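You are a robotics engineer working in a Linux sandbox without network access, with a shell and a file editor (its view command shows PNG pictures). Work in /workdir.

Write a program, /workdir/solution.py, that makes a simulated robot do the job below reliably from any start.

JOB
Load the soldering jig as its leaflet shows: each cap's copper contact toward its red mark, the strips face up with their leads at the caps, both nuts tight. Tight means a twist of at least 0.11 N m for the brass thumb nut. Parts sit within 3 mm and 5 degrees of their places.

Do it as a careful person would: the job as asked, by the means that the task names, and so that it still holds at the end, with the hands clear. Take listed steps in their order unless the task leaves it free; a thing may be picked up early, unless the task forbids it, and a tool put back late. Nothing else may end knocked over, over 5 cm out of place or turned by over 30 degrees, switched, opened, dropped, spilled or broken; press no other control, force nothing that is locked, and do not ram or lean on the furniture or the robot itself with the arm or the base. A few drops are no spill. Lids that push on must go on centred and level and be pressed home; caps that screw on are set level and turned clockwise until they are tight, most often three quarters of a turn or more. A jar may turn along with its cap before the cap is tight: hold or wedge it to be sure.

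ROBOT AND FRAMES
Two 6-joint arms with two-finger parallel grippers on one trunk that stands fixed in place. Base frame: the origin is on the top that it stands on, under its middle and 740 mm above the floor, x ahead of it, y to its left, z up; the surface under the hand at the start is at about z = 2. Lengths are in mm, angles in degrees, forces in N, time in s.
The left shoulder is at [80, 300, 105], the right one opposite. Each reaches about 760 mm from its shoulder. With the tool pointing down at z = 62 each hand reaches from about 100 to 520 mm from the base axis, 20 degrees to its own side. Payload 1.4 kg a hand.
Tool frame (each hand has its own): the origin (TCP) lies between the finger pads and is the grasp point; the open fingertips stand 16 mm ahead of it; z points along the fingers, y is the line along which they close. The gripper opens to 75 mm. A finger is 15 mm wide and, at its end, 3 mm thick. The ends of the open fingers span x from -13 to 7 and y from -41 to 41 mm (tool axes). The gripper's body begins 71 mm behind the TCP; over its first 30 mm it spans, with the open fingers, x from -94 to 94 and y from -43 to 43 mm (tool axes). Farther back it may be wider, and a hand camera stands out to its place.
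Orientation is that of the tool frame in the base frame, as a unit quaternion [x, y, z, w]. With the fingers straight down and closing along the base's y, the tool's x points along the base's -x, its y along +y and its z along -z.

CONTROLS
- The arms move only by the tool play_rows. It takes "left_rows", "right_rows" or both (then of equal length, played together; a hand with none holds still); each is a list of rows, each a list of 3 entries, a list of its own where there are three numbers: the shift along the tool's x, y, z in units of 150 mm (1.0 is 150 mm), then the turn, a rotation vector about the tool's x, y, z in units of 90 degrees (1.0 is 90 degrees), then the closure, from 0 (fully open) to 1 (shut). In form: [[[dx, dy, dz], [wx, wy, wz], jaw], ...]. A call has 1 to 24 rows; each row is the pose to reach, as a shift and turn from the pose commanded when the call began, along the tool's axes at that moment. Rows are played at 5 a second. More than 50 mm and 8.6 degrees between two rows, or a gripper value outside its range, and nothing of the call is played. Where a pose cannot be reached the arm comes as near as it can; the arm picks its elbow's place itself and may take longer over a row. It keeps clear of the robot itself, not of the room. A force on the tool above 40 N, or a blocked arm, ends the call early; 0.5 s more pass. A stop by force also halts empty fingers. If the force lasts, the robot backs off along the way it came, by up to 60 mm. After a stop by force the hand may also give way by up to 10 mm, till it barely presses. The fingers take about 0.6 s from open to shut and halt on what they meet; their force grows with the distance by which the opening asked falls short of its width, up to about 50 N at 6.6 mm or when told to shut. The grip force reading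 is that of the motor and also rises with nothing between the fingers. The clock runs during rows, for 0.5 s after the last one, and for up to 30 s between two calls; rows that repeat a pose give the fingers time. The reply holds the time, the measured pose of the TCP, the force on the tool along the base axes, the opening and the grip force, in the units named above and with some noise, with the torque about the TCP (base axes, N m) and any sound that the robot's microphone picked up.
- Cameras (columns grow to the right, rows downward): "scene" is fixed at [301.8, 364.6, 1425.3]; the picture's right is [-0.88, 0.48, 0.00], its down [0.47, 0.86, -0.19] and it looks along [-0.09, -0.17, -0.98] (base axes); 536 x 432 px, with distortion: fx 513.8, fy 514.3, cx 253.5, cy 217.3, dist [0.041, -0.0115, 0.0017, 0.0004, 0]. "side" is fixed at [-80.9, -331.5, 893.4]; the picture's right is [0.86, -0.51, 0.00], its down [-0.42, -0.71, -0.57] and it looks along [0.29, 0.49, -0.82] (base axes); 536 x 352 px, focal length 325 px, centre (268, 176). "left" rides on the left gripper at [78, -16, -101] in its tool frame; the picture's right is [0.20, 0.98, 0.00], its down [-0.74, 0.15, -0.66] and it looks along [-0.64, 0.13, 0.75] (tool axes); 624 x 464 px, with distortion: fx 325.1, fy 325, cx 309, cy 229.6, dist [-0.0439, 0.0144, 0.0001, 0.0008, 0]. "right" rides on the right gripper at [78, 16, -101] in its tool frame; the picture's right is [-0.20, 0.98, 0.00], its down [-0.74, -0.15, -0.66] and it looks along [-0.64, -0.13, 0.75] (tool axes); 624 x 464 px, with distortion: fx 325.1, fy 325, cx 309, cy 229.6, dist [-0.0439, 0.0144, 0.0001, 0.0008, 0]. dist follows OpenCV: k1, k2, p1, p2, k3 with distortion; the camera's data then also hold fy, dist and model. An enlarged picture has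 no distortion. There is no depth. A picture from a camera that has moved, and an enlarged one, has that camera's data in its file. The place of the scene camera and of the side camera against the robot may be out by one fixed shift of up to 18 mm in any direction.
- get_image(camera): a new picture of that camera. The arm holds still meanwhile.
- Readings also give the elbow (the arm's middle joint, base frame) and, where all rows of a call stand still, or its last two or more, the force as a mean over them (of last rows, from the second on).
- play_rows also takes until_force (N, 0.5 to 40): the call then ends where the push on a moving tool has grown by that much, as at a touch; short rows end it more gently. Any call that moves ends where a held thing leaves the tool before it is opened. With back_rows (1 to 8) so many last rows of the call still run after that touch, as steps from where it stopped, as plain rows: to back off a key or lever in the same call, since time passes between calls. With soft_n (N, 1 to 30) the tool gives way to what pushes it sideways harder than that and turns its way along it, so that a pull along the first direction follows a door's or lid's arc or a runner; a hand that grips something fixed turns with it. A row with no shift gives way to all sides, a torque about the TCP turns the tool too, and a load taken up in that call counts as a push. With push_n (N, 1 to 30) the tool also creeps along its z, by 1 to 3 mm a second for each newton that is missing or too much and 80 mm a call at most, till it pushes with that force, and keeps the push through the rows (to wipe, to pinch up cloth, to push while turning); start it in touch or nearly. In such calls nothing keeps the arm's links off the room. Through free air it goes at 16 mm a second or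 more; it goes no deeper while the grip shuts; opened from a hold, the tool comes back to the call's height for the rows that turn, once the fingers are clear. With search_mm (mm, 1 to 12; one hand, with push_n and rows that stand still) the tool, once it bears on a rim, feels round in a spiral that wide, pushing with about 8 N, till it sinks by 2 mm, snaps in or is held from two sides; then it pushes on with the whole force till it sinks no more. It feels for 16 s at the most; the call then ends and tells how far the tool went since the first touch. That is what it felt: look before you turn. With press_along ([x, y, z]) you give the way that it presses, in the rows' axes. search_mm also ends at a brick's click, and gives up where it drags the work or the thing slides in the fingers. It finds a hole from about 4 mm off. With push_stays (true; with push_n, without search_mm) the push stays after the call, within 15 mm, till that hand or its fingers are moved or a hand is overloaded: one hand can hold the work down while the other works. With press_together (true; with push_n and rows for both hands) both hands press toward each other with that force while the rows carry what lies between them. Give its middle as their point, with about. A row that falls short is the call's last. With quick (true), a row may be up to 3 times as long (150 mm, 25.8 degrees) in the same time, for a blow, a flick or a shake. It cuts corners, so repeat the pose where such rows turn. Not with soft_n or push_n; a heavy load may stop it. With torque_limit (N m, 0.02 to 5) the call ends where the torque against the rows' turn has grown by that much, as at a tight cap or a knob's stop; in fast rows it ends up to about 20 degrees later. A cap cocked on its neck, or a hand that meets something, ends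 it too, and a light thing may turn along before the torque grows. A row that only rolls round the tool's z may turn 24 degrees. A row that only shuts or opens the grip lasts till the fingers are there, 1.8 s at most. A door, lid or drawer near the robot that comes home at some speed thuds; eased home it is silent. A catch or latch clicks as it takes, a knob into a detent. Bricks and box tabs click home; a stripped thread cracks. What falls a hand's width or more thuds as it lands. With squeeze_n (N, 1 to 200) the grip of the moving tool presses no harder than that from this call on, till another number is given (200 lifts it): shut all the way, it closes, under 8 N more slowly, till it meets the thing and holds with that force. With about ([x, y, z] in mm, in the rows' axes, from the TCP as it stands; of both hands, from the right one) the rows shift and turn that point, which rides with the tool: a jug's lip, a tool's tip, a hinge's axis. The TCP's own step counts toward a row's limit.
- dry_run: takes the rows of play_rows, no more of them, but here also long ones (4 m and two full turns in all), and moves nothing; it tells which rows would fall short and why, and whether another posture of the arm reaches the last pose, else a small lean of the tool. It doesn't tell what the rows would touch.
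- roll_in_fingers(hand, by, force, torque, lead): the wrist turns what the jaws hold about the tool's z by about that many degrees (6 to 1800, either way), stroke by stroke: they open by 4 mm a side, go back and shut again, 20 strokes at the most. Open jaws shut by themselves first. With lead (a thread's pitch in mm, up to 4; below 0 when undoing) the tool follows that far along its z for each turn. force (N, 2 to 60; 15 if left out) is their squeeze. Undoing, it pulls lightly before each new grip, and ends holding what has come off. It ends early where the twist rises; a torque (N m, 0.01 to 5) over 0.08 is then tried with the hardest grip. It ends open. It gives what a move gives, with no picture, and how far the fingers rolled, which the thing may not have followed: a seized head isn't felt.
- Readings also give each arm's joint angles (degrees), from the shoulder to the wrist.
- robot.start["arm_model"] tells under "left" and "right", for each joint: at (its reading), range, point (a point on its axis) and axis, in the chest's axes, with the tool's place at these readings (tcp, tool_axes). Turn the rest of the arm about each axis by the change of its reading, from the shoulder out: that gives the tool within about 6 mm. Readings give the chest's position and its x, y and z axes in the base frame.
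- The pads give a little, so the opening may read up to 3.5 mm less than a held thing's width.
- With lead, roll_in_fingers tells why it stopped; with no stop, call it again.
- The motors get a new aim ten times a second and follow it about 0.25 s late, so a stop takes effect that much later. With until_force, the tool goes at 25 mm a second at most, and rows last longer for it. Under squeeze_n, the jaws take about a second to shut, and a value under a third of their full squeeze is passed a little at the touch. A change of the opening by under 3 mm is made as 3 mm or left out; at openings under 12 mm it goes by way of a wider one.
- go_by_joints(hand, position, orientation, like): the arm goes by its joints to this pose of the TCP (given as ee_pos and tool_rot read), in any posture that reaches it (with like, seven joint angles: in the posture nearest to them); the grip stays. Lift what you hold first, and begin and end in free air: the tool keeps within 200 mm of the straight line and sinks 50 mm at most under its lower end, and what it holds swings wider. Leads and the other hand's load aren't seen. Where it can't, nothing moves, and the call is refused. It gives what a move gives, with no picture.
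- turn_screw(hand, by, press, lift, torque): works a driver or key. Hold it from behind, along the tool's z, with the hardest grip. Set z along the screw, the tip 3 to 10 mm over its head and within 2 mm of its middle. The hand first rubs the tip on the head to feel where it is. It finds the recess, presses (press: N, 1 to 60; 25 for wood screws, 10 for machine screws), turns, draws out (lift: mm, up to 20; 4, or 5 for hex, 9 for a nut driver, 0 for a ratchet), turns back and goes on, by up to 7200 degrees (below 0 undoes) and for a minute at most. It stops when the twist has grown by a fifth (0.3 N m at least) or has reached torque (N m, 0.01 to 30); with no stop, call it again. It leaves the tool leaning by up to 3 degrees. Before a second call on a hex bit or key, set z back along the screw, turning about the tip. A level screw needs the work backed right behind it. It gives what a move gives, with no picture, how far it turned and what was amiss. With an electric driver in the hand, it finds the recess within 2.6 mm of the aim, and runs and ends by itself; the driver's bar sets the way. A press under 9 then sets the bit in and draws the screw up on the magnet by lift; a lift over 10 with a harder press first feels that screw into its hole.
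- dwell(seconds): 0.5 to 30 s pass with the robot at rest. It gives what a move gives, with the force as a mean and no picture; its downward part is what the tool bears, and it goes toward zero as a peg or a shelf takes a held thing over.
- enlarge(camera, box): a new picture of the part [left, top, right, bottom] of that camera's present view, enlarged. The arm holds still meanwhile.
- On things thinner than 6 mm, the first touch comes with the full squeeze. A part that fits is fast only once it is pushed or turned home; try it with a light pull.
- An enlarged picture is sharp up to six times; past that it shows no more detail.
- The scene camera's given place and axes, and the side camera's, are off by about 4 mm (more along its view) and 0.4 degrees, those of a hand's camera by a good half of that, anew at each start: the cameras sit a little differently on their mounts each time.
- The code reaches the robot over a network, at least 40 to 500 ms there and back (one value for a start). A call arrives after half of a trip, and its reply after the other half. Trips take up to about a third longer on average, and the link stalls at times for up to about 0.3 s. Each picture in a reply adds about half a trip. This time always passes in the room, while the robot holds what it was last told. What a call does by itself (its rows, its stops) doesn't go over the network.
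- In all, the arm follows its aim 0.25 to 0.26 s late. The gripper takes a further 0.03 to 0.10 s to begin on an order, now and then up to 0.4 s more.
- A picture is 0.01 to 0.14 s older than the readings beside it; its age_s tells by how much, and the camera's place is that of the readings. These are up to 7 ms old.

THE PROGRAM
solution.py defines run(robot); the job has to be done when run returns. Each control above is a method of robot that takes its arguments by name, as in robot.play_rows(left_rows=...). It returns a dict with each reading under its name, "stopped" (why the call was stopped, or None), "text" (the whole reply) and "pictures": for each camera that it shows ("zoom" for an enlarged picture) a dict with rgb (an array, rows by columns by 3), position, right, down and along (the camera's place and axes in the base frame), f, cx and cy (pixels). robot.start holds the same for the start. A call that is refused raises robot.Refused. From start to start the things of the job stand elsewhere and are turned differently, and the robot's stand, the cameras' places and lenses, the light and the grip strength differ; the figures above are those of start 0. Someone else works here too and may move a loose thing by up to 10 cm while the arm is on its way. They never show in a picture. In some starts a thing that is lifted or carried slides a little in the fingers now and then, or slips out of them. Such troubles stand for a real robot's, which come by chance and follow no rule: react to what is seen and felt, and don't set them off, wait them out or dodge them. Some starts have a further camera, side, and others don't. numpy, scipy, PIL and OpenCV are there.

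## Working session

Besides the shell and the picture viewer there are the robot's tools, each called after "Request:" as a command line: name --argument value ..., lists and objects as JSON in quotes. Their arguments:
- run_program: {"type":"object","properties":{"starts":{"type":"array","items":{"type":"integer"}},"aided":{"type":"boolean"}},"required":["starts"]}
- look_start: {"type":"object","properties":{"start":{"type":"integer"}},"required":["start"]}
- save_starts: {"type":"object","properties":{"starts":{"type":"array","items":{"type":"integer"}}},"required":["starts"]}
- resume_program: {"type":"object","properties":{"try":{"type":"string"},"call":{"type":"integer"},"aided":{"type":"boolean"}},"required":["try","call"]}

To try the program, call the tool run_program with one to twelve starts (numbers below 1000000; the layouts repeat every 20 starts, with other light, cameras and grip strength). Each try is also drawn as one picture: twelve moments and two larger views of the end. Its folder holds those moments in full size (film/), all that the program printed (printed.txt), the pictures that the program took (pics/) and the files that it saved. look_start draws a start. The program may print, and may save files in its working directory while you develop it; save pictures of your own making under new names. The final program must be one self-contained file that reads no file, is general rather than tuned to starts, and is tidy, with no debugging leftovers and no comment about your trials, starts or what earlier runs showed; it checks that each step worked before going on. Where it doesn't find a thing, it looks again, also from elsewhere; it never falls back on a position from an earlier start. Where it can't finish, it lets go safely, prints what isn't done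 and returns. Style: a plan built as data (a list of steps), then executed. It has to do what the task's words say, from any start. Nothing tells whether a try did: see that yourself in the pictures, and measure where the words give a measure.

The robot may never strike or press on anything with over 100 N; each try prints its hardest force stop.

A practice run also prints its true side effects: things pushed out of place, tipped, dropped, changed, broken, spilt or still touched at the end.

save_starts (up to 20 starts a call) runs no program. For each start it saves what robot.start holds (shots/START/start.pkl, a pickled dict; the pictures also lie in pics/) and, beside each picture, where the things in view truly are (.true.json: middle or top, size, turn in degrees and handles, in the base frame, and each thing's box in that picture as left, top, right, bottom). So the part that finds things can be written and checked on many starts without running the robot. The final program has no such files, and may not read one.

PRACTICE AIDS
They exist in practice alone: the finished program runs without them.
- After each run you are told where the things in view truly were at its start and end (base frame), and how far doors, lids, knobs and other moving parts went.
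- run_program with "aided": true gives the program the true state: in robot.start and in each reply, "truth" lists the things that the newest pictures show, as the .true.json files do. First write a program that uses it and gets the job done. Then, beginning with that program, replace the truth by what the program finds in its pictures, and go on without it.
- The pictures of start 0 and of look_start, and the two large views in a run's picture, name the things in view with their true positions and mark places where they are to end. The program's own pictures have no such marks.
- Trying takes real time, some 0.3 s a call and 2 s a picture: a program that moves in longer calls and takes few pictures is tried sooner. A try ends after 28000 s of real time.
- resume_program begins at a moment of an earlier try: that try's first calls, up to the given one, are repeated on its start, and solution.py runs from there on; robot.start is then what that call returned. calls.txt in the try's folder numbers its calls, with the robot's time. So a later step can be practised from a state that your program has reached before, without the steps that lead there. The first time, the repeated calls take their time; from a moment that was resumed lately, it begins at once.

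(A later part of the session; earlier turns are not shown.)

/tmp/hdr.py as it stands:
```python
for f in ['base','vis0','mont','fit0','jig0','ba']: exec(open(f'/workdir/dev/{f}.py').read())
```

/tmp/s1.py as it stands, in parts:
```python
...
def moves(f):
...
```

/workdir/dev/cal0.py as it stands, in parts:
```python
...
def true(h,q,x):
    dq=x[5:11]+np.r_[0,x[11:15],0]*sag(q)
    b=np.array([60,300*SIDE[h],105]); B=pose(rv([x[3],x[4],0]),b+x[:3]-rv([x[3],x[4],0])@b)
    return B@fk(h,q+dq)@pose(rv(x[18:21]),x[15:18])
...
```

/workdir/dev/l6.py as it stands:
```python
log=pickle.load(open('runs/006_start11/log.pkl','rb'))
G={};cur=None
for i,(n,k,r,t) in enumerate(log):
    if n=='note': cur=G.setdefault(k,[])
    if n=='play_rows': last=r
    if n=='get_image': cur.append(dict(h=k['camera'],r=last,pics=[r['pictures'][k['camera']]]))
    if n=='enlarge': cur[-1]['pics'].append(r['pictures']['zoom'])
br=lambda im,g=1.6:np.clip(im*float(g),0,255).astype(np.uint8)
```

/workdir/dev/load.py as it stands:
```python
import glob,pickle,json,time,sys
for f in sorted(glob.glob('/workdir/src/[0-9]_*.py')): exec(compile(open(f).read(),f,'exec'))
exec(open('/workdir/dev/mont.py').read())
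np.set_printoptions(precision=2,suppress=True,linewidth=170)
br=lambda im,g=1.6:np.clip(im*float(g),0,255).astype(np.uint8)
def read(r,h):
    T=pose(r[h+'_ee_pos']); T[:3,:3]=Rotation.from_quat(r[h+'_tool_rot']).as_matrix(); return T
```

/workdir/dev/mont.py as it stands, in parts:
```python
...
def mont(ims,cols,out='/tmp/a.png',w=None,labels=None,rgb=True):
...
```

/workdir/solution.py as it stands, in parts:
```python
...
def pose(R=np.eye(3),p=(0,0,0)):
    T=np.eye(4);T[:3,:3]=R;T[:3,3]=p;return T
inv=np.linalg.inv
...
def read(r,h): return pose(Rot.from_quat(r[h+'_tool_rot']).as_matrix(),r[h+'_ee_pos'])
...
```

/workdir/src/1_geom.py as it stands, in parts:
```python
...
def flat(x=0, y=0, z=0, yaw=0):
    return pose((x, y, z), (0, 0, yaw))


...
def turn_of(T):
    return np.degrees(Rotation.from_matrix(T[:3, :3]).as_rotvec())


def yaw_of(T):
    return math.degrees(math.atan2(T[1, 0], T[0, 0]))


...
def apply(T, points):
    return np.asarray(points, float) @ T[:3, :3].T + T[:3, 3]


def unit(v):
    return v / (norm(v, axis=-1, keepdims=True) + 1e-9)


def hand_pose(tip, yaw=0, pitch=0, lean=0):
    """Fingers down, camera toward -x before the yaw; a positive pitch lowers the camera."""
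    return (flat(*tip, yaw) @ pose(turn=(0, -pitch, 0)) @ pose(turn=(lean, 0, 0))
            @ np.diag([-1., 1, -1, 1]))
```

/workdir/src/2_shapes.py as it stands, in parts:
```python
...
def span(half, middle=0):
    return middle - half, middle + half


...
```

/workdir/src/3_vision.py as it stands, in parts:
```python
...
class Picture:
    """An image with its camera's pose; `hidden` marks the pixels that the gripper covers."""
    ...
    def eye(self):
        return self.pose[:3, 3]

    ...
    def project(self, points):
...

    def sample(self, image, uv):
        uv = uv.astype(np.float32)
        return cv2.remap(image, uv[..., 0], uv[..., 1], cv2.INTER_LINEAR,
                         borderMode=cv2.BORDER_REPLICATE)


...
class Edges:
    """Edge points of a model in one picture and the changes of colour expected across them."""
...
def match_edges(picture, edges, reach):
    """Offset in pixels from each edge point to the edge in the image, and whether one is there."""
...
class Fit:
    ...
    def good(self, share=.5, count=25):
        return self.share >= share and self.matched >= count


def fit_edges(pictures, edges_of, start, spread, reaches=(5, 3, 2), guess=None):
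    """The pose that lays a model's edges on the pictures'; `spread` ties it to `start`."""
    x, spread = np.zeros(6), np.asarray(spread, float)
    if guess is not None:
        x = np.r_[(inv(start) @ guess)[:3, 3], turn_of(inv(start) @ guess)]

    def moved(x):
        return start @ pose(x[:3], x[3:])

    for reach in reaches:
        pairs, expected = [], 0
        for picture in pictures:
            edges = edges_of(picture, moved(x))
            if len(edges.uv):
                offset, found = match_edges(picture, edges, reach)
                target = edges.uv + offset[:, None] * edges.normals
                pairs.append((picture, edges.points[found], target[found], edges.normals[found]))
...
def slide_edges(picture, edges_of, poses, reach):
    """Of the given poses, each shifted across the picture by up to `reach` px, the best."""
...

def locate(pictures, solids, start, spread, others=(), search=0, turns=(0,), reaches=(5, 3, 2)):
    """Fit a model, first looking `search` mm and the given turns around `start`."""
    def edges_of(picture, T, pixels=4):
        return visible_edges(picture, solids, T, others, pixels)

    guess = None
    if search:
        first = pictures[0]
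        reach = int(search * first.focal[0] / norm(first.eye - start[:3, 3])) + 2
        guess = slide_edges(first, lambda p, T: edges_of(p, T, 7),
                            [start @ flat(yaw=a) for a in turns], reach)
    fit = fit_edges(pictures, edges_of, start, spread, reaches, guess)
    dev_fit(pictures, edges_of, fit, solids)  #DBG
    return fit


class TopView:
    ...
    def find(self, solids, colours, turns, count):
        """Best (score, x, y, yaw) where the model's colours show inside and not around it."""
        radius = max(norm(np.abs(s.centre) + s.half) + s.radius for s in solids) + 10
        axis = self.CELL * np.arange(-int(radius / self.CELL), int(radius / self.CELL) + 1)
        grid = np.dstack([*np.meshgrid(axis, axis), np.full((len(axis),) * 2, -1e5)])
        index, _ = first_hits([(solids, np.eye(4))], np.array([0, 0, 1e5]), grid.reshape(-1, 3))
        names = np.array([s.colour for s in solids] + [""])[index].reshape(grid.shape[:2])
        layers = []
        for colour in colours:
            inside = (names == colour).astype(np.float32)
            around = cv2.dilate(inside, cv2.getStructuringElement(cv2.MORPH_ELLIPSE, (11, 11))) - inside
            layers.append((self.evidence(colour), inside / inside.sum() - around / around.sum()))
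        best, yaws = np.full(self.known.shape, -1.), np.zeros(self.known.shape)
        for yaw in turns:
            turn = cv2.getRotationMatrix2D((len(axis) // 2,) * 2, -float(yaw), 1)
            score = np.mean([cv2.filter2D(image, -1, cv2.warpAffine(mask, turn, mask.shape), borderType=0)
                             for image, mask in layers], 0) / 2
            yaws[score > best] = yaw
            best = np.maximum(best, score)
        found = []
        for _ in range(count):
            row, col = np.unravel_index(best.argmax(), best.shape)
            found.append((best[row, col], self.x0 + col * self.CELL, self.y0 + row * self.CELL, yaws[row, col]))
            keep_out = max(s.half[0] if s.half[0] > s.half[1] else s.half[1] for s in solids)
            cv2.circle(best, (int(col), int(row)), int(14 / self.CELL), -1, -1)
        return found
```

```bash
cd /workdir; cat > /tmp/t.py <<'E'
exec(open('/tmp/hdr.py').read())
exec(open('dev/l6.py').read())
np.set_printoptions(precision=4)
for g in G['cap'][:2]:
    for p in g['pics']: print({k:v for k,v in p.items() if k!='rgb'},p['rgb'].shape)
print(g['r']['text'])
for n,k,r,t in log[1:]:
    if n=='enlarge': print(k,r['text']); break
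import glob
for f in ['runs/007_start11']+glob.glob('runs/008*'):
    print(f); print(open(f+'/printed.txt').read()[:1800])
E
python3 /tmp/t.py; tail -25 runs/007_start11/solution.py | cut -c1-200
```

```text
{'position': array([147.7, 267.6, 156.4]), 'right': array([0.4563, 0.8419, 0.288 ]), 'down': array([ 0.4106, -0.4862,  0.7714]), 'along': array([ 0.7894, -0.2338, -0.5676]), 'f': 325.1, 'cx': 309.0, 'cy': 229.6, 'fy': 325.0, 'dist': array([-0.0439,  0.0144,  0.0001,  0.0008,  0.    ]), 'model': 'radial', 'age_s': 0.104} (464, 624, 3)
{'position': array([147.7, 267.6, 156.4]), 'right': array([0.4563, 0.8419, 0.288 ]), 'down': array([ 0.4106, -0.4863,  0.7714]), 'along': array([ 0.7894, -0.2338, -0.5676]), 'f': 961.4, 'cx': 213.8, 'cy': 673.6, 'age_s': 0.114} (458, 624, 3)
{'position': array([140.9, 384.4, 125.2]), 'right': array([ 0.105 ,  0.9236, -0.3686]), 'down': array([0.551 , 0.2546, 0.7947]), 'along': array([ 0.8279, -0.2865, -0.4822]), 'f': 325.1, 'cx': 309.0, 'cy': 229.6, 'fy': 325.0, 'dist': array([-0.0439,  0.0144,  0.0001,  0.0008,  0.    ]), 'model': 'radial', 'age_s': 0.101} (464, 624, 3)
{'position': array([140.9, 384.4, 125.2]), 'right': array([ 0.1049,  0.9236, -0.3687]), 'down': array([0.551 , 0.2546, 0.7946]), 'along': array([ 0.8279, -0.2865, -0.4823]), 'f': 967.8, 'cx': 536.4, 'cy': 534.7, 'age_s': 0.114} (458, 624, 3)
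time: 85.2
left_ee_pos: [243.5, 347.0, 59.0]
left_tool_rot: [0.125, 0.963, -0.178, 0.16]
left_contact_force: [1.5, 0.5, 1.2]
left_mean force: [0.29, 0.48, 0.94]
left_wrist_torque: [0.08, -0.01, -0.03]
left_gripper_width: 74.9
left_finger_force: 0.0
left_joint angles: [-29.7, -12.9, 0.0, 132.0, 58.4, 62.5, -43.8]
left_elbow: [25.9, 281.1, 362.0]
right_ee_pos: [301.1, -299.2, 130.3]
right_tool_rot: [-0.005, 1.0, 0.003, 0.002]
right_contact_force: [0.4, -0.1, 0.5]
right_mean force: [-0.5, 0.04, -0.21]
right_wrist_torque: [0.04, -0.06, 0.02]
right_gripper_width: 74.9
right_finger_force: 0.1
right_joint angles: [0.1, 2.6, 0.0, 100.7, 76.5, 89.7, -0.5]
right_elbow: [92.2, -299.9, 369.0]
left joints allow a turn about the tool's z of: [70.0, -180.0]
chest position: [0.0, -0.1, 105.0]
chest axes: [[1.0, 0.0, 0.0], [0.0, 1.0, 0.0], [0.0, 0.0, 1.0]]
{'camera': 'left', 'box': [343, 174, 448, 252]} 5.83 times; it has an f, cx and cy of its own
runs/007_start11
dwell [-0.07 -0.23  0.07  0.44 -0.38  0.82] [-2.36  1.18  1.5 ]
    3.6 [-0.19 -0.34  0.2   0.16 -0.32  0.12] [-2.56 -0.12  1.4 ]
    5.0 [-0.18 -0.35  0.25  0.13 -0.32  0.13] [-2.56 -0.02  1.3 ]
    6.4 [-0.18 -0.35  0.27  0.11 -0.32  0.13] [-2.56 -0.02  1.2 ]
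    7.8 [-0.19 -0.21  0.11  0.29 -0.31  0.11] [-2.66 -0.02  1.1 ]
    9.1 [-0.18 -0.22  0.15  0.26 -0.31  0.12] [-2.66  0.08  1.  ]
    12.9 [-0.2  -0.18  0.14  0.23 -0.31 -0.01] [-2.66 -0.22  0.8 ]
    16.8 [-0.2  -0.18  0.16  0.21 -0.31 -0.01] [-2.66 -0.22  0.7 ]
    20.6 [-0.23 -0.12  0.12  0.26 -0.22 -0.04] [-2.66 -0.12  0.5 ]
dwell [-0.13  0.46 -0.65  1.47 -0.1  -1.71] [-3.49  0.27  1.4 ]
    23.1 [ 0.09  0.34 -0.42  0.64 -0.19 -0.58] [-0.79 -0.03  0.5 ]
    24.4 [ 0.09  0.31 -0.37  0.61 -0.19 -0.58] [-0.89  0.07  0.4 ]
    25.7 [ 0.09  0.31 -0.37  0.61 -0.19 -0.58] [-0.89  0.07  0.4 ]
    27.0 [ 0.09  0.31 -0.37  0.61 -0.19 -0.58] [-0.89  0.07  0.4 ]
    28.3 [ 0.09  0.28 -0.33  0.6  -0.19 -0.57] [-0.99  0.17  0.4 ]
    32.1 [ 0.09  0.28 -0.35  0.62 -0.19 -0.57] [-0.99  0.17  0.5 ]
    36.0 [ 0.09  0.28 -0.35  0.62 -0.19 -0.57] [-0.99  0.17  0.5 ]
    39.8 [ 0.06  0.19 -0.26  0.52 -0.13 -0.6 ] [-0.99  0.17  0.5 ]
dwell [ 0.15  0.41 -0.86 -0.42 -0.2  -0.93] [ 2.31 -4.29  0.1 ]
    43.1 [ 0.05  0.42 -0.87  0.15 -0.1  -0.21] [ 1.21 -2.29  0.5 ]
    44.4 [ 0.04  0.45 -0.92  0.16 -0.1  -0.22] [ 1.21 -2.39  0.5 ]
    45.8 [ 0.04  0.45 -0.92  0.16 -0.1  -0.22] [ 1.21 -2.39  0.5 ]
    47.1 [ 0.05  0.46 -0.95  0.17 -0.1  -0.21] [ 1.31 -2.39  0.5 ]
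    48.4 [ 0.05  0.46 -0.95  0.17 -0.1  -0.21] [ 1.31 -2.39  0.5 ]
    52.2 [ 0.05  0.5  -0.99  0.18 -0.1  -0.2 ] [ 1.41 -2.49  0.4 ]
    56.0 [ 0.05  0.5  -0.99  0.18 -0.1  -0.2 ] [ 1.41 -2.49  0.4 ]
    59.8 [ 0.05  0.5  -0.96  0.15 -0.1  -0.2 ] [ 1.41 -2.49  0.3 ]
iter 
runs/008_start5

runs/008_start1

runs/008_start11

    im=cv2.resize(np.clip(p['rgb']*1.3,0,255).astype(np.uint8),None,fx=s,fy=s,interpolation=cv2.INTER_CUBIC)
    for q,e in info['obs']:
        if q is p:
            for uv,ok,d in zip(e['uv'],e['ok'],e['d']): cv2.circle(im,tuple(((uv+.5)*s-.5).round().astype(int)),1,(0,255,0) if ok and abs(d)<1 else (255,0,255),-1)
    return im
def run(robot):
    R=Rec(robot); rng=np.random.default_rng(2); L=Arm(R,'left'); h='left'
    def e(T): return np.r_[ik(h,L.now())-ik(h,T)],L.err(T)[:3]
    try:
        for k in range(3):
            T=tool([rng.uniform(250,350),rng.uniform(-50,200),90],rng.uniform(-90,0)); L.travel(T,0); print('dwell',*e(T))
            for i in range(8): R.dwell(seconds=.5 if i<5 else 3); print('   ',R.last['time'],*e(T))
        for k in range(3):
            T=tool([rng.uniform(250,350),rng.uniform(-50,200),90],rng.uniform(-90,0)); L.travel(T,6); print('iter',*e(T))
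            for i in range(8):
                q=ik(h,L.cmd)-.7*e(T)[0]; L.play([fk(h,q)]*4); print('   ',R.last['time'],*e(T),ik(h,L.cmd)-ik(h,T))
        for k in range(6):
            T=tool([rng.uniform(250,350),rng.uniform(-50,200),90],rng.uniform(-90,0)); L.travel(T,6); print('dither',*e(T))
            for amp in (.5,.5,1.):
                q=ik(h,T); L.play([fk(h,q+amp*np.array([.6,.6,.8,1.5,1.5,1.5])*(1-i/14)*(-1)**i) for i in range(14)]+[T]*2); print('   ',R.last['time'],*e(T))
        for k in range(3):
            T=tool([rng.uniform(250,350),rng.uniform(-50,200),100],rng.uniform(-90,0)); L.travel(T,6); print('descend',*e(T))
            for i in range(6):
                U=T.copy(); T=pose(p=[0,0,-3])@T; L.play([pose(p=[0,0,-j*.5])@U for j in range(1,7)]); print('   ',R.last['time'],*e(T))
    finally: R.save()
```

```bash
cd /workdir; cat > /tmp/t.py <<'E'
import json,glob,numpy as np
for s in range(20):
    th={}
    for f in glob.glob(f'shots/{s}/pics/*.true.json'):
        for t in json.load(open(f))['things']: th[(t['name'],tuple(t['centre']))]=t
    st=[t['centre'] for t in th.values() if 'strip' in t['name']]
    y0=max(c[1] for c in st)+264; x0=st[0][0]-49
    print(s,'jig',x0,y0,end=' | ')
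    for t in th.values():
        n=t['name']
        if any(k in n for k in('strip','cap','plate')) and 'flash' not in n and 'tail' not in n: continue
        print(n.split()[-1] if 'leaflet' not in n else n,[int(t['centre'][0]-x0),int(t['centre'][1]-y0)],int(t['yaw']) if 'leaf' in n or 'bar' in n else '',[int(v) for v in t['size']] if s==9 else '',end='; ')
    print('\n     caps',[(int(t['centre'][0]-x0),int(t['centre'][1]-y0)) for t in th.values() if 'switch cap' in t['name']])
E
python3 /tmp/t.py
```

```text
0 jig 210.0 150.0 | bar [-52, -185] -88 ; nut [157, -192]  ; nut [220, -333]  ; tray [55, -570]  ; jig leaflet [336, -76] -86 ; 
     caps [(-10, 295), (-9, 369), (69, 301), (86, 397), (293, 301)]
1 jig 260.0 0.0 | bar [114, -186] 0 ; nut [191, -259]  ; nut [275, -280]  ; tray [55, -570]  ; spares [320, 580]  ; 
     caps [(-12, 337), (2, 408), (65, 324), (134, 413), (169, 287)]
2 jig 260.0 200.0 | bar [31, -433] -1 ; nut [210, -336]  ; nut [293, -362]  ; tray [55, -570]  ; reflector [65, -730]  ; 
     caps [(-62, 278), (-67, 411), (133, 308), (11, 388), (301, 298)]
3 jig 260.0 150.0 | bar [103, -202] 0 ; nut [174, -306]  ; nut [285, -423]  ; tray [55, -570]  ; reflector [65, -730]  ; 
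     caps [(-20, 290), (18, 364), (62, 294), (243, 329), (162, 334)]
4 jig 210.0 150.0 | bar [101, -189] -1 ; nut [172, -314]  ; nut [236, -267]  ; tray [55, -570]  ; jig leaflet [374, -10] -90 ; 
     caps [(-12, 287), (-65, 367), (64, 274), (37, 369), (159, 290)]
5 jig 261.0 0.0 | bar [85, -202] 8 ; nut [237, -279]  ; nut [338, -342]  ; tray [54, -570]  ; spares [319, 580]  ; 
     caps [(-25, 286), (-69, 379), (102, 301), (16, 392), (188, 329)]
6 jig 260.0 200.0 | bar [-28, -193] -4 ; nut [177, -234]  ; nut [191, -380]  ; tray [55, -570]  ; jig leaflet [374, 4] -89 ; 
     caps [(-65, 321), (10, 358), (97, 287), (192, 409), (183, 289)]
7 jig 260.0 0.0 | bar [101, -186] -2 ; nut [300, -246]  ; nut [316, -361]  ; tray [55, -570]  ; spares [320, 580]  ; 
     caps [(-9, 300), (-58, 372), (57, 316), (64, 400), (136, 316)]
8 jig 210.0 150.0 | bar [105, -208] 0 ; nut [199, -273]  ; nut [381, -369]  ; tray [55, -570]  ; jig leaflet [369, -22] -89 ; 
     caps [(-20, 290), (26, 364), (60, 288), (161, 292), (316, 286)]
9 jig 260.0 150.0 | bar [111, -190] 6 [294, 14, 14]; nut [176, -351]  [26, 26, 13]; nut [237, -389]  [26, 26, 13]; tray [55, -570]  [120, 100, 28]; flashlight [65, -730]  [56, 56, 118]; 
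     caps [(-8, 308), (46, 385), (89, 317), (220, 369), (193, 289)]
10 jig 260.0 100.0 | bar [210, -41] 88 ; nut [196, -278]  ; nut [262, -297]  ; tray [55, -570]  ; jig leaflet [374, -10] -90 ; 
     caps [(-20, 290), (-22, 403), (45, 285), (64, 351), (252, 295)]
11 jig 260.0 0.0 | bar [103, -199] 0 ; nut [187, -288]  ; nut [238, -352]  ; tray [55, -570]  ; jig leaflet [373, -72] -90 ; 
     caps [(-4, 280), (-3, 356), (73, 295), (67, 386), (303, 265)]
12 jig 260.0 100.0 | bar [100, -199] 173 ; nut [213, -285]  ; nut [302, -283]  ; tray [55, -570]  ; jig leaflet [378, 12] -90 ; 
     caps [(-25, 291), (-21, 408), (49, 329), (239, 316), (158, 313)]
13 jig 210.0 150.0 | bar [220, -49] 96 ; nut [136, -185]  ; nut [199, -255]  ; tray [55, -570]  ; jig leaflet [374, -21] -91 ; 
     caps [(-65, 299), (-49, 420), (69, 311), (257, 275), (182, 286)]
14 jig 260.0 50.0 | bar [53, -440] 17 ; nut [204, -257]  ; nut [317, -262]  ; tray [55, -570]  ; jig leaflet [370, 6] -89 ; 
     caps [(138, 277), (-34, 302), (39, 301), (43, 392), (297, 303)]
15 jig 260.0 150.0 | bar [106, -194] 1 ; nut [312, -267]  ; nut [193, -360]  ; tray [55, -570]  ; jig leaflet [371, 1] -91 ; 
     caps [(-15, 296), (-31, 381), (70, 318), (214, 328), (137, 277)]
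16 jig 260.0 100.0 | bar [103, -217] -5 ; nut [242, -300]  ; nut [309, -312]  ; tray [55, -570]  ; jig leaflet [371, -16] -92 ; 
     caps [(-11, 292), (-30, 413), (63, 300), (162, 377), (206, 288)]
17 jig 260.0 100.0 | bar [242, -145] -89 ; nut [118, -224]  ; nut [221, -334]  ; tray [55, -570]  ; jig leaflet [366, -2] -89 ; 
     caps [(-9, 291), (-16, 361), (61, 312), (220, 336), (141, 282)]
18 jig 260.0 0.0 | bar [104, -204] -3 ; nut [222, -251]  ; nut [224, -382]  ; tray [55, -570]  ; spares [320, 580]  ; 
     caps [(-12, 293), (13, 361), (81, 332), (174, 413), (256, 290)]
19 jig 261.0 50.0 | bar [104, -208] 0 ; nut [177, -300]  ; nut [244, -302]  ; tray [54, -570]  ; jig leaflet [373, -10] -90 ; spares [319, 580]  ; 
     caps [(-21, 290), (59, 315), (139, 308), (234, 296)]
```

```bash
cd /workdir; python3 - <<'E'
import re
s=open('src/3_vision.py').read()
s=s.replace("            keep_out = max(s.half[0] if s.half[0] > s.half[1] else s.half[1] for s in solids)\n","")
s=s.replace('''def fit_edges(pictures, edges_of, start, spread, reaches=(5, 3, 2), guess=None):
    """The pose that lays a model's edges on the pictures'; `spread` ties it to `start`."""
    x, spread = np.zeros(6), np.asarray(spread, float)
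    if guess is not None:
        x = np.r_[(inv(start) @ guess)[:3, 3], turn_of(inv(start) @ guess)]

    def moved(x):
        return start @ pose(x[:3], x[3:])
''','''def fit_edges(pictures, edges_of, start, guess, pivot, spread, reaches):
    """The pose near `guess` that lays a model's edges on those in the pictures.

    It is tied to `start` by `spread`, the likely shifts and turns in the axes of `pivot`.
    """
    spread, carried = np.asarray(spread, float), inv(pivot) @ start
    change = inv(pivot) @ guess @ inv(carried)
    x = np.r_[change[:3, 3], turn_of(change)]

    def moved(x):
        return pivot @ pose(x[:3], x[3:]) @ carried
''')
s=s.replace('''def locate(pictures, solids, start, spread, others=(), search=0, turns=(0,), reaches=(5, 3, 2)):''','''def locate(pictures, solids, start, spread, others=(), search=0, turns=(0,), pivot=None,
           reaches=(5, 3, 2)):''')
s=s.replace("    guess = None\n    if search:","    guess, pivot = start, start if pivot is None else pivot\n    if search:")
s=s.replace("[start @ flat(yaw=a) for a in turns], reach)","[pivot @ flat(yaw=a) @ inv(pivot) @ start for a in turns], reach)")
s=s.replace("fit_edges(pictures, edges_of, start, spread, reaches, guess)","fit_edges(pictures, edges_of, start, guess, pivot, spread, reaches)")
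open('src/3_vision.py','w').write(s)
E
cat > src/4_arm.py <<'E'
# -------------------------------------------------------------------------------- arms
# A hand's frame is the tool frame moved to the fingertips. Joints are counted as azimuth,
# shoulder, elbow, wrist pitch, wrist yaw and roll.

SIDES = dict(left=1, right=-1)
JOINT_LOW = np.array([-148, -88, 25, -88, -88, -118])
JOINT_HIGH = np.array([148, 118, 175, 88, 88, 118])
JOINT_FRICTION = np.array([.07, .22, .12, .45, .45, .45])    # how far a joint trails its aim
TIP_AHEAD, FULL_OPENING = 16, 75
LINKS = (((0, 1, 0), (20, 0, 0)), ((0, 1, 0), (0, 0, 264)), ((0, 1, 0), (245, 0, 60)),
         ((0, 0, 1), (74, 0, 0)), ((1, 0, 0), (0, 0, 0)))
WRIST_TO_HAND = pose((166.3 + TIP_AHEAD, 0, -44), (0, 90, 0))

# Cross-sections (z, x range, y range) of a finger, from its pad, and of the parts behind it.
FINGER = ((.4, (-5.8, 5.6), (0, 2.8)), (-11.5, (-16.5, 5.6), (0, 5)), (-25, (-27, 6), (0, 7.6)),
          (-66, (-45, 10), (0, 27)), (-87, (-45, 12), (0, 34)))
PALM = ((-84, (-96, 12), span(72)), (-125, (-96, 12), span(72)), (-190, (-110, 10), span(45)))
FINGER_OUTLINE = np.array([(5.3, 7.2, -24.5), (5.5, 2.6, .3), (4.7, 0, 0), (-5.6, 0, 0), (-16, 0, -11.5)])


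def shoulder(side):
    return np.array([60., 300 * SIDES[side], 105])


def link_frames(side, joints):
    frames = [flat(*shoulder(side), joints[0])]
    for (axis, offset), angle in zip(LINKS, joints[1:] - (0, 90, 0, 0, 0)):
        frames.append(frames[-1] @ pose(offset, np.multiply(axis, angle)))
    return frames + [frames[-1] @ WRIST_TO_HAND]


def joints_for(side, hand):
    """Inverse kinematics; out of reach, the elbow comes out straighter than its limit."""
    wrist = hand @ inv(WRIST_TO_HAND)
    centre, along = wrist[:3, 3] - shoulder(side), wrist[:3, 0]
    azimuth = math.atan2(centre[1], centre[0])
    ahead, aside, up = along @ flat(yaw=math.degrees(azimuth))[:3, :3]
    slope = math.atan2(ahead, up) % (2 * math.pi)
    r, h = norm(centre[:2]) - 20 - 74 * math.sin(slope), centre[2] - 74 * math.cos(slope)
    upper, fore = 264, math.hypot(245, 60)
    bend = math.acos(np.clip((r * r + h * h - upper ** 2 - fore ** 2) / (2 * upper * fore), -1, 1))
    lift = math.atan2(r, h) - math.atan2(fore * math.sin(bend), upper + fore * math.cos(bend))
    elbow = bend + math.atan2(60, 245)
    joints = np.degrees([azimuth, lift, elbow, slope - lift - elbow, math.asin(np.clip(aside, -1, 1)), 0])
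    unrolled = link_frames(side, joints)[-1]
    joints[5] = yaw_of(inv(unrolled) @ hand)
    return joints


def joint_margin(joints):
    return min((joints - JOINT_LOW).min(), (JOINT_HIGH - joints).min())


def section_corners(sections):
    return np.array([[(x, y, z) for x, y in itertools.product(xs, ys)] for z, xs, ys in sections], float)


def gripper_corners(opening):
    """For either finger and for the palm, the corners of each cross-section."""
    finger = section_corners(FINGER) + (0, opening / 2, 0)
    return [finger, finger * (1, -1, 1), section_corners(PALM)]


def finger_edges(picture, T):
    """The silhouettes of the fully open fingertips."""
    parts = []
    for sign in (1, -1):
        corners = (FINGER_OUTLINE + (0, FULL_OPENING / 2, 0)) * (1, sign, 1)
        middle = picture.project(apply(T, corners.mean(0)))
        for a, b, count in zip(corners, corners[1:], (14, 3, 8, 8)):
            points = np.linspace(a, b, count + 2)[1:-1]
            uv = picture.project(apply(T, points))
            across = unit(uv[-1] - uv[0])[::-1] * (1, -1)
            parts.append((points, uv, np.tile(across * np.sign(across @ (uv[0] - middle)), (count, 1))))
    points, uv, normals = (np.vstack(column) for column in zip(*parts))
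    changes = unit(np.array([LOG_COLOURS[c] - LOG_COLOURS["black"] for c in ("mat", "table")]))
    return Edges(points, uv, normals, np.tile(changes, (len(uv), 1, 1)))


class Calibration:
    """Where a hand truly is for given joint readings, learnt from its sightings of the jig."""
    # base shift and tilt, joint offsets, joint sag under gravity, hand shift and turn
    SPREAD = np.array([12, 12, 6, .3, .3, *[2] * 6, .5, 1, 3, 3, 4, 4, 4, .4, .4, .4])
    NOISE = np.array([.7, .7, .7, .17, .17, .17])

    def __init__(self, side):
        self.side, self.values, self.sightings = side, np.zeros(len(self.SPREAD)), []
        self.local = np.eye(4)      # what the latest sighting left unexplained

    def terms(self, joints, values):
        upper, fore, hand = np.radians(np.cumsum(joints[1:4]))
        yaw = math.radians(joints[4])
        wrist_load = .22 * math.sin(hand) * math.cos(yaw)
        elbow_load = wrist_load + .55 * math.sin(fore - .2)
        loads = (elbow_load + .8 * math.sin(upper), elbow_load, wrist_load,
                 -.12 * math.cos(hand) * math.sin(yaw))
        base = pose(shoulder(self.side) + values[:3], (*values[3:5], 0)) @ pose(-shoulder(self.side))
        return base, values[5:11] + (0, *values[11:15] * loads, 0), pose(values[15:18], values[18:])

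    def predicted(self, joints, values):
        base, offsets, tool = self.terms(joints, values)
        return base @ link_frames(self.side, joints + offsets)[-1] @ tool

    def hand(self, joints):
        return self.predicted(joints, self.values) @ self.local

    def joints(self, hand):
        base, _, tool = self.terms(np.zeros(6), self.values)
        joints = true = joints_for(self.side, inv(base) @ hand @ inv(tool @ self.local))
        for _ in range(2):
            joints = true - self.terms(joints, self.values)[1]
        return joints

    def learn(self, joints, hand):
        def misses(values):
            changes = [inv(seen) @ self.predicted(q, values) for q, seen in self.sightings]
            return np.r_[np.ravel([np.r_[T[:3, 3], turn_of(T)] / self.NOISE for T in changes]),
                         values / self.SPREAD]

        if all(abs(q - joints).max() > 12 for q, _ in self.sightings):
            self.sightings.append((joints, hand))
            self.values = least_squares(misses, self.values, x_scale=self.SPREAD, max_nfev=4,
                                        loss="soft_l1", f_scale=2).x
        self.local = inv(self.predicted(joints, self.values)) @ hand


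class Arm:
    """One arm, moved and read in the world frame."""

    def __init__(self, robot, side):
        self.robot, self.side, self.calibration = robot, side, Calibration(side)
        self.jaw, self.bias, self.trail = 0., np.zeros(6), np.zeros(6)
        self.read(robot.start)
        self.aim, self.aim_known = self.reading, False
        self.mount = self.given_mount = inv(self.reading) @ Picture(robot.start["pictures"][side]).pose

    @property
    def hand(self):
        return self.calibration.hand(self.joints)

    def read(self, reply):
        tool = pose(reply[f"{self.side}_ee_pos"])
        tool[:3, :3] = Rotation.from_quat(reply[f"{self.side}_tool_rot"]).as_matrix()
        self.reading = tool @ flat(z=TIP_AHEAD)
        self.joints = joints_for(self.side, self.reading)
        self.width = reply[f"{self.side}_gripper_width"]
        self.reply = reply

    def forget_aim(self):
        """After a stop the robot counts further rows from about where the hand is."""
        self.aim, self.aim_known, self.trail = self.reading, False, np.zeros(6)

    def restore_aim(self):
        """In free air: state the aim outright, so that rows count from a known pose."""
        if not self.aim_known:
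            joints = np.clip(self.joints, JOINT_LOW + 1, JOINT_HIGH - 1)
            self.aim = link_frames(self.side, joints)[-1]
            tool = self.aim @ flat(z=-TIP_AHEAD)
            self.read(self.robot.go_by_joints(
                hand=self.side, position=tool[:3, 3].tolist(), like=self.reply[f"{self.side}_joint angles"],
                orientation=Rotation.from_matrix(tool[:3, :3]).as_quat().tolist()))
            self.aim_known = True

    def play(self, aims, **options):
        """Send poses, as the robot reckons them, as rows; False if it stopped on the way."""
        back = flat(z=-TIP_AHEAD)
        for first in range(0, len(aims), 24):
            batch = aims[first:first + 24]
            changes = [inv(self.aim @ back) @ T @ back for T in batch]
            rows = [[(T[:3, 3] / 150).tolist(), (turn_of(T) / 90).tolist(), self.jaw] for T in changes]
            self.read(self.robot.play_rows(**{f"{self.side}_rows": rows}, **options))
            self.aim = batch[-1]
            if self.reply["stopped"] or any("out of reach" in key for key in self.reply):
                note("   STOPPED", self.side, self.reply["stopped"], [k for k in self.reply if "reach" in k])  #DBG
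                self.forget_aim()
                return False
        return True

    def follow(self, route, step=35, rest=2, free=True, **options):
        """Go through joint readings, leading each joint by its friction.

        In free air, what is left of the error at the end corrects the following moves.
        """
        aims, start, before = [], self.joints, self.joints
        command = joints_for(self.side, self.aim)
        for joints in route:
            self.trail = JOINT_FRICTION * np.clip((joints - before) / .05, -1, 1)
            goal = np.clip(joints + self.bias + self.trail, JOINT_LOW + .3, JOINT_HIGH - .3)
            aims += self.rows_between(command, goal, step)
            before, command = joints, goal
        if not self.play(aims + aims[-1:] * rest, **options):
            return False
        if free:
            gain = np.where(abs(before - start) > 3, .8, .4)
            self.bias = np.clip(self.bias + gain * (before - self.joints), -2.5, 2.5)
        return True

    def rows_between(self, start, goal, step):
        for count in itertools.count(1):
            aims = [link_frames(self.side, q)[-1] for q in np.linspace(start, goal, count + 1)]
            if all(norm((inv(A) @ B)[:3, 3]) < step and norm(turn_of(inv(A) @ B)) < 7.5
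                   for A, B in zip(aims, aims[1:])):
                return aims[1:]

    def line(self, hand, step=8, **options):
        """Move the fingertips straight to a pose."""
        start = self.hand
        change = inv(start) @ hand
        count = int(max(norm(change[:3, 3]) / step, norm(turn_of(change)) / 5)) + 1
        poses = [start @ pose(change[:3, 3] * t, turn_of(change) * t) for t in np.linspace(0, 1, count + 1)[1:]]
        return self.follow([self.calibration.joints(T) for T in poses], **options)

    def settle(self, hand, within=.6, arm=0, tries=5):
        """Move to a pose until the fingertips, and points `arm` mm from them, are that near."""
        for _ in range(tries):
            if not self.line(hand):
                break
            change = inv(hand) @ self.hand
            miss = norm(change[:3, 3]) + arm * math.radians(norm(turn_of(change)))
            note("      settle", self.hand[:3, 3] - hand[:3, 3], turn_of(change), level=2)  #DBG
            if miss < within:
                break

    def set_opening(self, width, squeeze=200):
        self.jaw = float(np.clip(1 - width / FULL_OPENING, 0, 1))
        self.play([self.aim] * (2 if width else 5), squeeze_n=squeeze)

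    def adopt(self, data):
        """A picture from this hand's camera, placed in the world and with the gripper masked."""
        picture = Picture(data)
        self.joints = joints_for(self.side, picture.pose @ inv(self.given_mount))
        picture.pose = self.mount
        for corners in gripper_corners(self.width):
            for near, far in zip(corners, corners[1:]):
                hull = cv2.convexHull(picture.project(np.vstack([near, far])).round().astype(np.int32))
                cv2.fillConvexPoly(picture.hidden, hull, 1)
        picture.hidden = cv2.dilate(picture.hidden, np.ones((7, 7), np.uint8))
        picture.pose = self.hand @ self.mount
        return picture

    def look(self):
        return self.adopt(self.robot.get_image(camera=self.side)["pictures"][self.side])

    def look_closer(self, picture, points):
        box = picture.box_around(points)
        return self.adopt(self.robot.enlarge(camera=self.side, box=box)["pictures"]["zoom"])

    def find_fingertips(self):
        """Correct the camera's place on the hand by where it sees the open fingers."""
        wide = self.look()
        hand = self.hand
        close = self.look_closer(wide, apply(hand, [(0, -48, 8), (0, 48, 8), (0, 0, -25)]))
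        wide.pose = close.pose = hand @ self.mount
        guess = slide_edges(wide, finger_edges, [hand], 16)
        fit = fit_edges([close], finger_edges, hand, guess, hand, (3, 3, 3, .01, .01, .01), (8, 5, 3))
        note("fingertips", self.side, (inv(hand) @ fit.pose)[:3, 3], fit.share)  #DBG
        if fit.good(.6):
            self.mount = inv(fit.pose) @ close.pose
        return fit.good(.6)


E
python3 - <<'E'
s=open('/workdir/src/3_vision.py').read()
s=s.replace('''    def sample(self, image, uv):''','''    def box_around(self, points):
        """A box to enlarge, in the picture's own proportions, that holds these points."""
        uv = self.project(np.asarray(points, float))
        half = self.size / 2 * np.clip((np.ptp(uv, axis=0) / self.size).max(), 1 / 6, 1)
        middle = np.clip((uv.min(0) + uv.max(0)) / 2, half, self.size - half)
        return [int(v) for v in (*(middle - half), *(middle + half))]

    def sample(self, image, uv):''')
open('/workdir/src/3_vision.py','w').write(s)
E
cat > dev/hooks.py <<'E'
np.set_printoptions(precision=2, suppress=True, linewidth=170)
import pickle, time, os
DEV = dict(level=1, n=0, fits=True, robot=None, t0=time.time(), out='.')
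def note(*a, level=1):
    if level <= DEV['level']:
        r = DEV['robot']
        print(('[%d %4.0f]' % (r.n, time.time() - DEV['t0']) if r else ''), *[round(x, 2) if isinstance(x, float) else x for x in a], flush=True)
def overlay(picture, edges_of, fit, s=1.5):
    gain = min(2., 110 / picture.rgb.mean())
    im = cv2.resize(np.clip(picture.rgb * gain, 0, 255).astype(np.uint8), None, fx=s, fy=s, interpolation=cv2.INTER_CUBIC)
    e = edges_of(picture, fit.pose)
    if len(e.uv):
        o, f = match_edges(picture, e, 2)
        for uv, ok in zip(e.uv, f & (abs(o) < 1.2)):
            cv2.circle(im, tuple(((uv + .5) * s - .5).round().astype(int)), 1, (0, 255, 0) if ok else (255, 0, 255), -1)
    return im
def dev_fit(pictures, edges_of, fit, solids):
    DEV['last'] = (pictures, edges_of, fit)
    if DEV['fits']:
        name = next((k for k, v in globals().items() if v is solids and k.isupper()), 'X')
        DEV['n'] += 1
        ims = [overlay(p, edges_of, fit) for p in pictures]
        h = max(i.shape[0] for i in ims)
        im = np.hstack([np.pad(i, ((0, h - i.shape[0]), (0, 0), (0, 0))) for i in ims])
        cv2.putText(im, '%s %d %.2f' % (name, fit.matched, fit.share), (5, 40), 0, .7, (255, 255, 0), 2)
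        cv2.imwrite('%s/fit_%03d_%03d_%s.jpg' % (DEV['out'], DEV['robot'].n if DEV['robot'] else 0, DEV['n'], name), im[:, :, ::-1])
class Rec:
    """Counts calls and keeps the replies."""
    def __init__(s, robot, keep=True):
        s.r, s.start, s.Refused, s.n, s.keep = robot, robot.start, robot.Refused, 0, keep
        s.log = [('start', {}, robot.start)]; DEV['robot'] = s
    def __getattr__(s, name):
        def f(**k):
            r = getattr(s.r, name)(**k); s.n += 1
            s.log.append((name, k, r if s.keep else {a: b for a, b in r.items() if a != 'pictures'}))
            return r
        return f
    def save(s): pickle.dump(s.log, open('log.pkl', 'wb'))
E
cat > build.py <<'E'
"""build.py [experiment.py]  -> dev build;  build.py final -> tidy build"""
import glob,sys,re
src=''.join(open(f).read() for f in sorted(glob.glob('/workdir/src/[0-9]_*.py')))
if sys.argv[1:]==['final']:
    src=''.join(l for l in src.splitlines(True) if not l.rstrip().endswith('#DBG')).rstrip()+'\n'
else:
    src+='\n'+open('/workdir/dev/hooks.py').read()+'\n'+''.join(open(f).read() for f in sys.argv[1:])
compile(src,'solution.py','exec'); open('/workdir/solution.py','w').write(src); print(len(src.splitlines()),'lines')
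E
sed -i 's#^exec(open(./workdir/dev/mont.py.).read())#exec(open("/workdir/dev/hooks.py").read()); DEV["fits"]=False; DEV["out"]="/tmp"\n&#' dev/load.py
cat > /tmp/t.py <<'E'
exec(open('dev/load.py').read())
exec(open('dev/l6.py').read())
class R: pass
r=R(); r.start=log[0][2]; A={h:Arm(r,h) for h in SIDES}
for h in SIDES: print(A[h].joints, r.start[h+'_joint angles'], abs(link_frames(h,A[h].joints)[-1]-A[h].reading).max())
c=A['left'].calibration; c.values=np.random.randn(21)*c.SPREAD; T=hand_pose((300,100,50),-30,20); print(c.hand(c.joints(T))-T); c.values*=0
ims=[]
for g in G['own'][::2]+G['own'][1:2]:
    a=A[g['h']]; a.read(g['r']); p=a.adopt(g['pics'][0]); im=br(p.rgb); cv2.drawContours(im,cv2.findContours(p.hidden,cv2.RETR_LIST,cv2.CHAIN_APPROX_NONE)[0],-1,(255,0,0)); ims.append(im)
mont(ims,3)
E
python3 /tmp/t.py
```

```text
[-0.24 24.84 72.95 81.75 -0.46 -0.59] [0.3, 24.8, 0.0, 72.9, 81.8, 89.6, 0.6] 5.684341886080802e-14
[ 0.18 24.81 72.86 81.76  0.45  0.64] [0.2, 24.9, 0.0, 72.7, 81.9, 89.6, 0.7] 5.684341886080802e-14
[[ 0. -0.  0.  0.]
 [-0.  0. -0. -0.]
 [-0. -0.  0.  0.]
 [ 0.  0.  0.  0.]]/workdir/src/4_arm.py:235: RuntimeWarning: invalid value encountered in cast
  hull = cv2.convexHull(picture.project(np.vstack([near, far])).round().astype(np.int32))
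```

View /tmp/a.png

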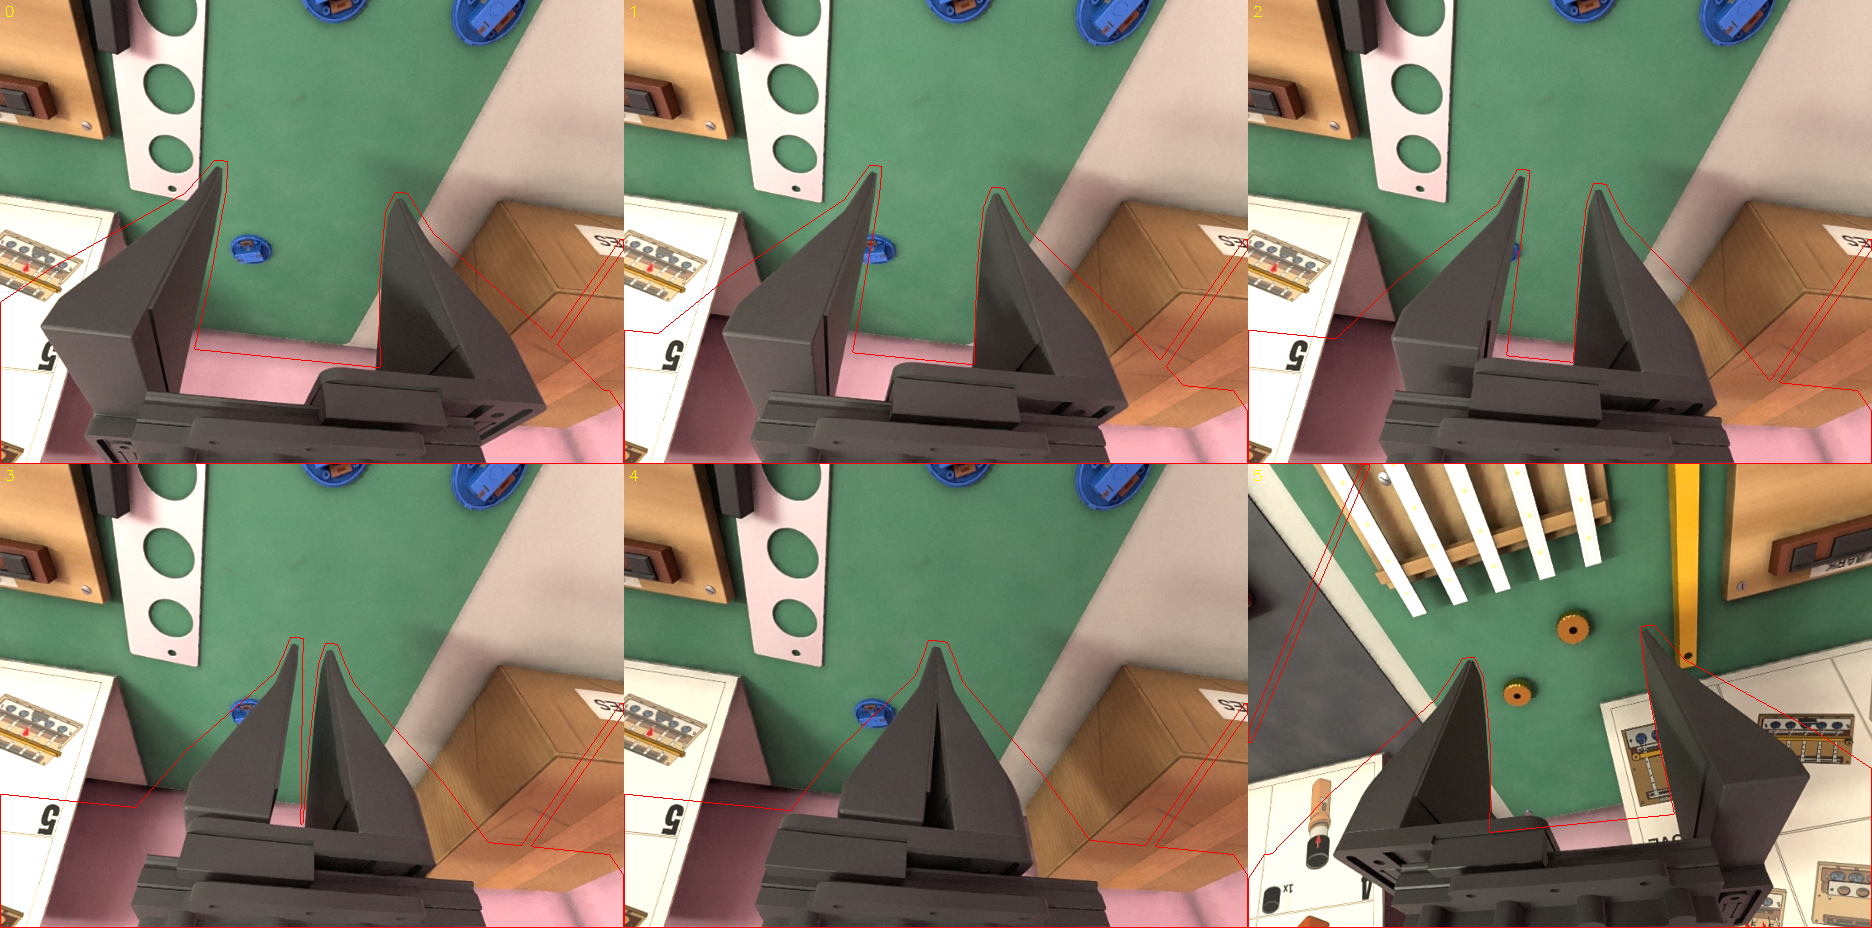

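```bash
cd /workdir; python3 - <<'E'
s=open('/workdir/src/4_arm.py').read()
s=s.replace("(-66, (-45, 10), (0, 27)), (-87, (-45, 12), (0, 34)))","(-66, (-45, 10), (0, 23)), (-87, (-45, 12), (0, 26)))")
s=s.replace("PALM = ((-84, (-96, 12), span(72)), (-125, (-96, 12), span(72)), (-190, (-110, 10), span(45)))",
"PALM = ((-84, (-96, 12), span(72)), (-125, (-96, 12), span(72)))\nWRIST = ((-125, (-96, 12), span(45)), (-190, (-110, 10), span(45)))")
open('/workdir/src/4_arm.py','w').write(s)
E
cat > dev/x1.py <<'E'
def run(robot):
    R = Rec(robot)
    try:
        arms = {h: Arm(R, h) for h in SIDES}
        for h, a in arms.items():
            a.restore_aim()
            def at(az, r=200, z=130): return hand_pose(apply(flat(*shoulder(h)[:2], 0, az), (r, 0, z)), az)
            route = [a.calibration.joints(T) for T in (at(a.joints[0]), at(105 * SIDES[h]))]
            a.follow(route); note(h, route, a.joints, a.bias)
            a.find_fingertips()
        p = Picture(R.get_image(camera='scene')['pictures']['scene'])
        for x in (230, 480):
            for y in (-330, -80, 170, 420, 600):
                R.enlarge(camera='scene', box=p.box_around([(x + i * 150, y + j * 150, 10) for i in (-1, 1) for j in (-1, 1)]))
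    finally: R.save()
E
python3 build.py dev/x1.py
```

```text
779 lines
```

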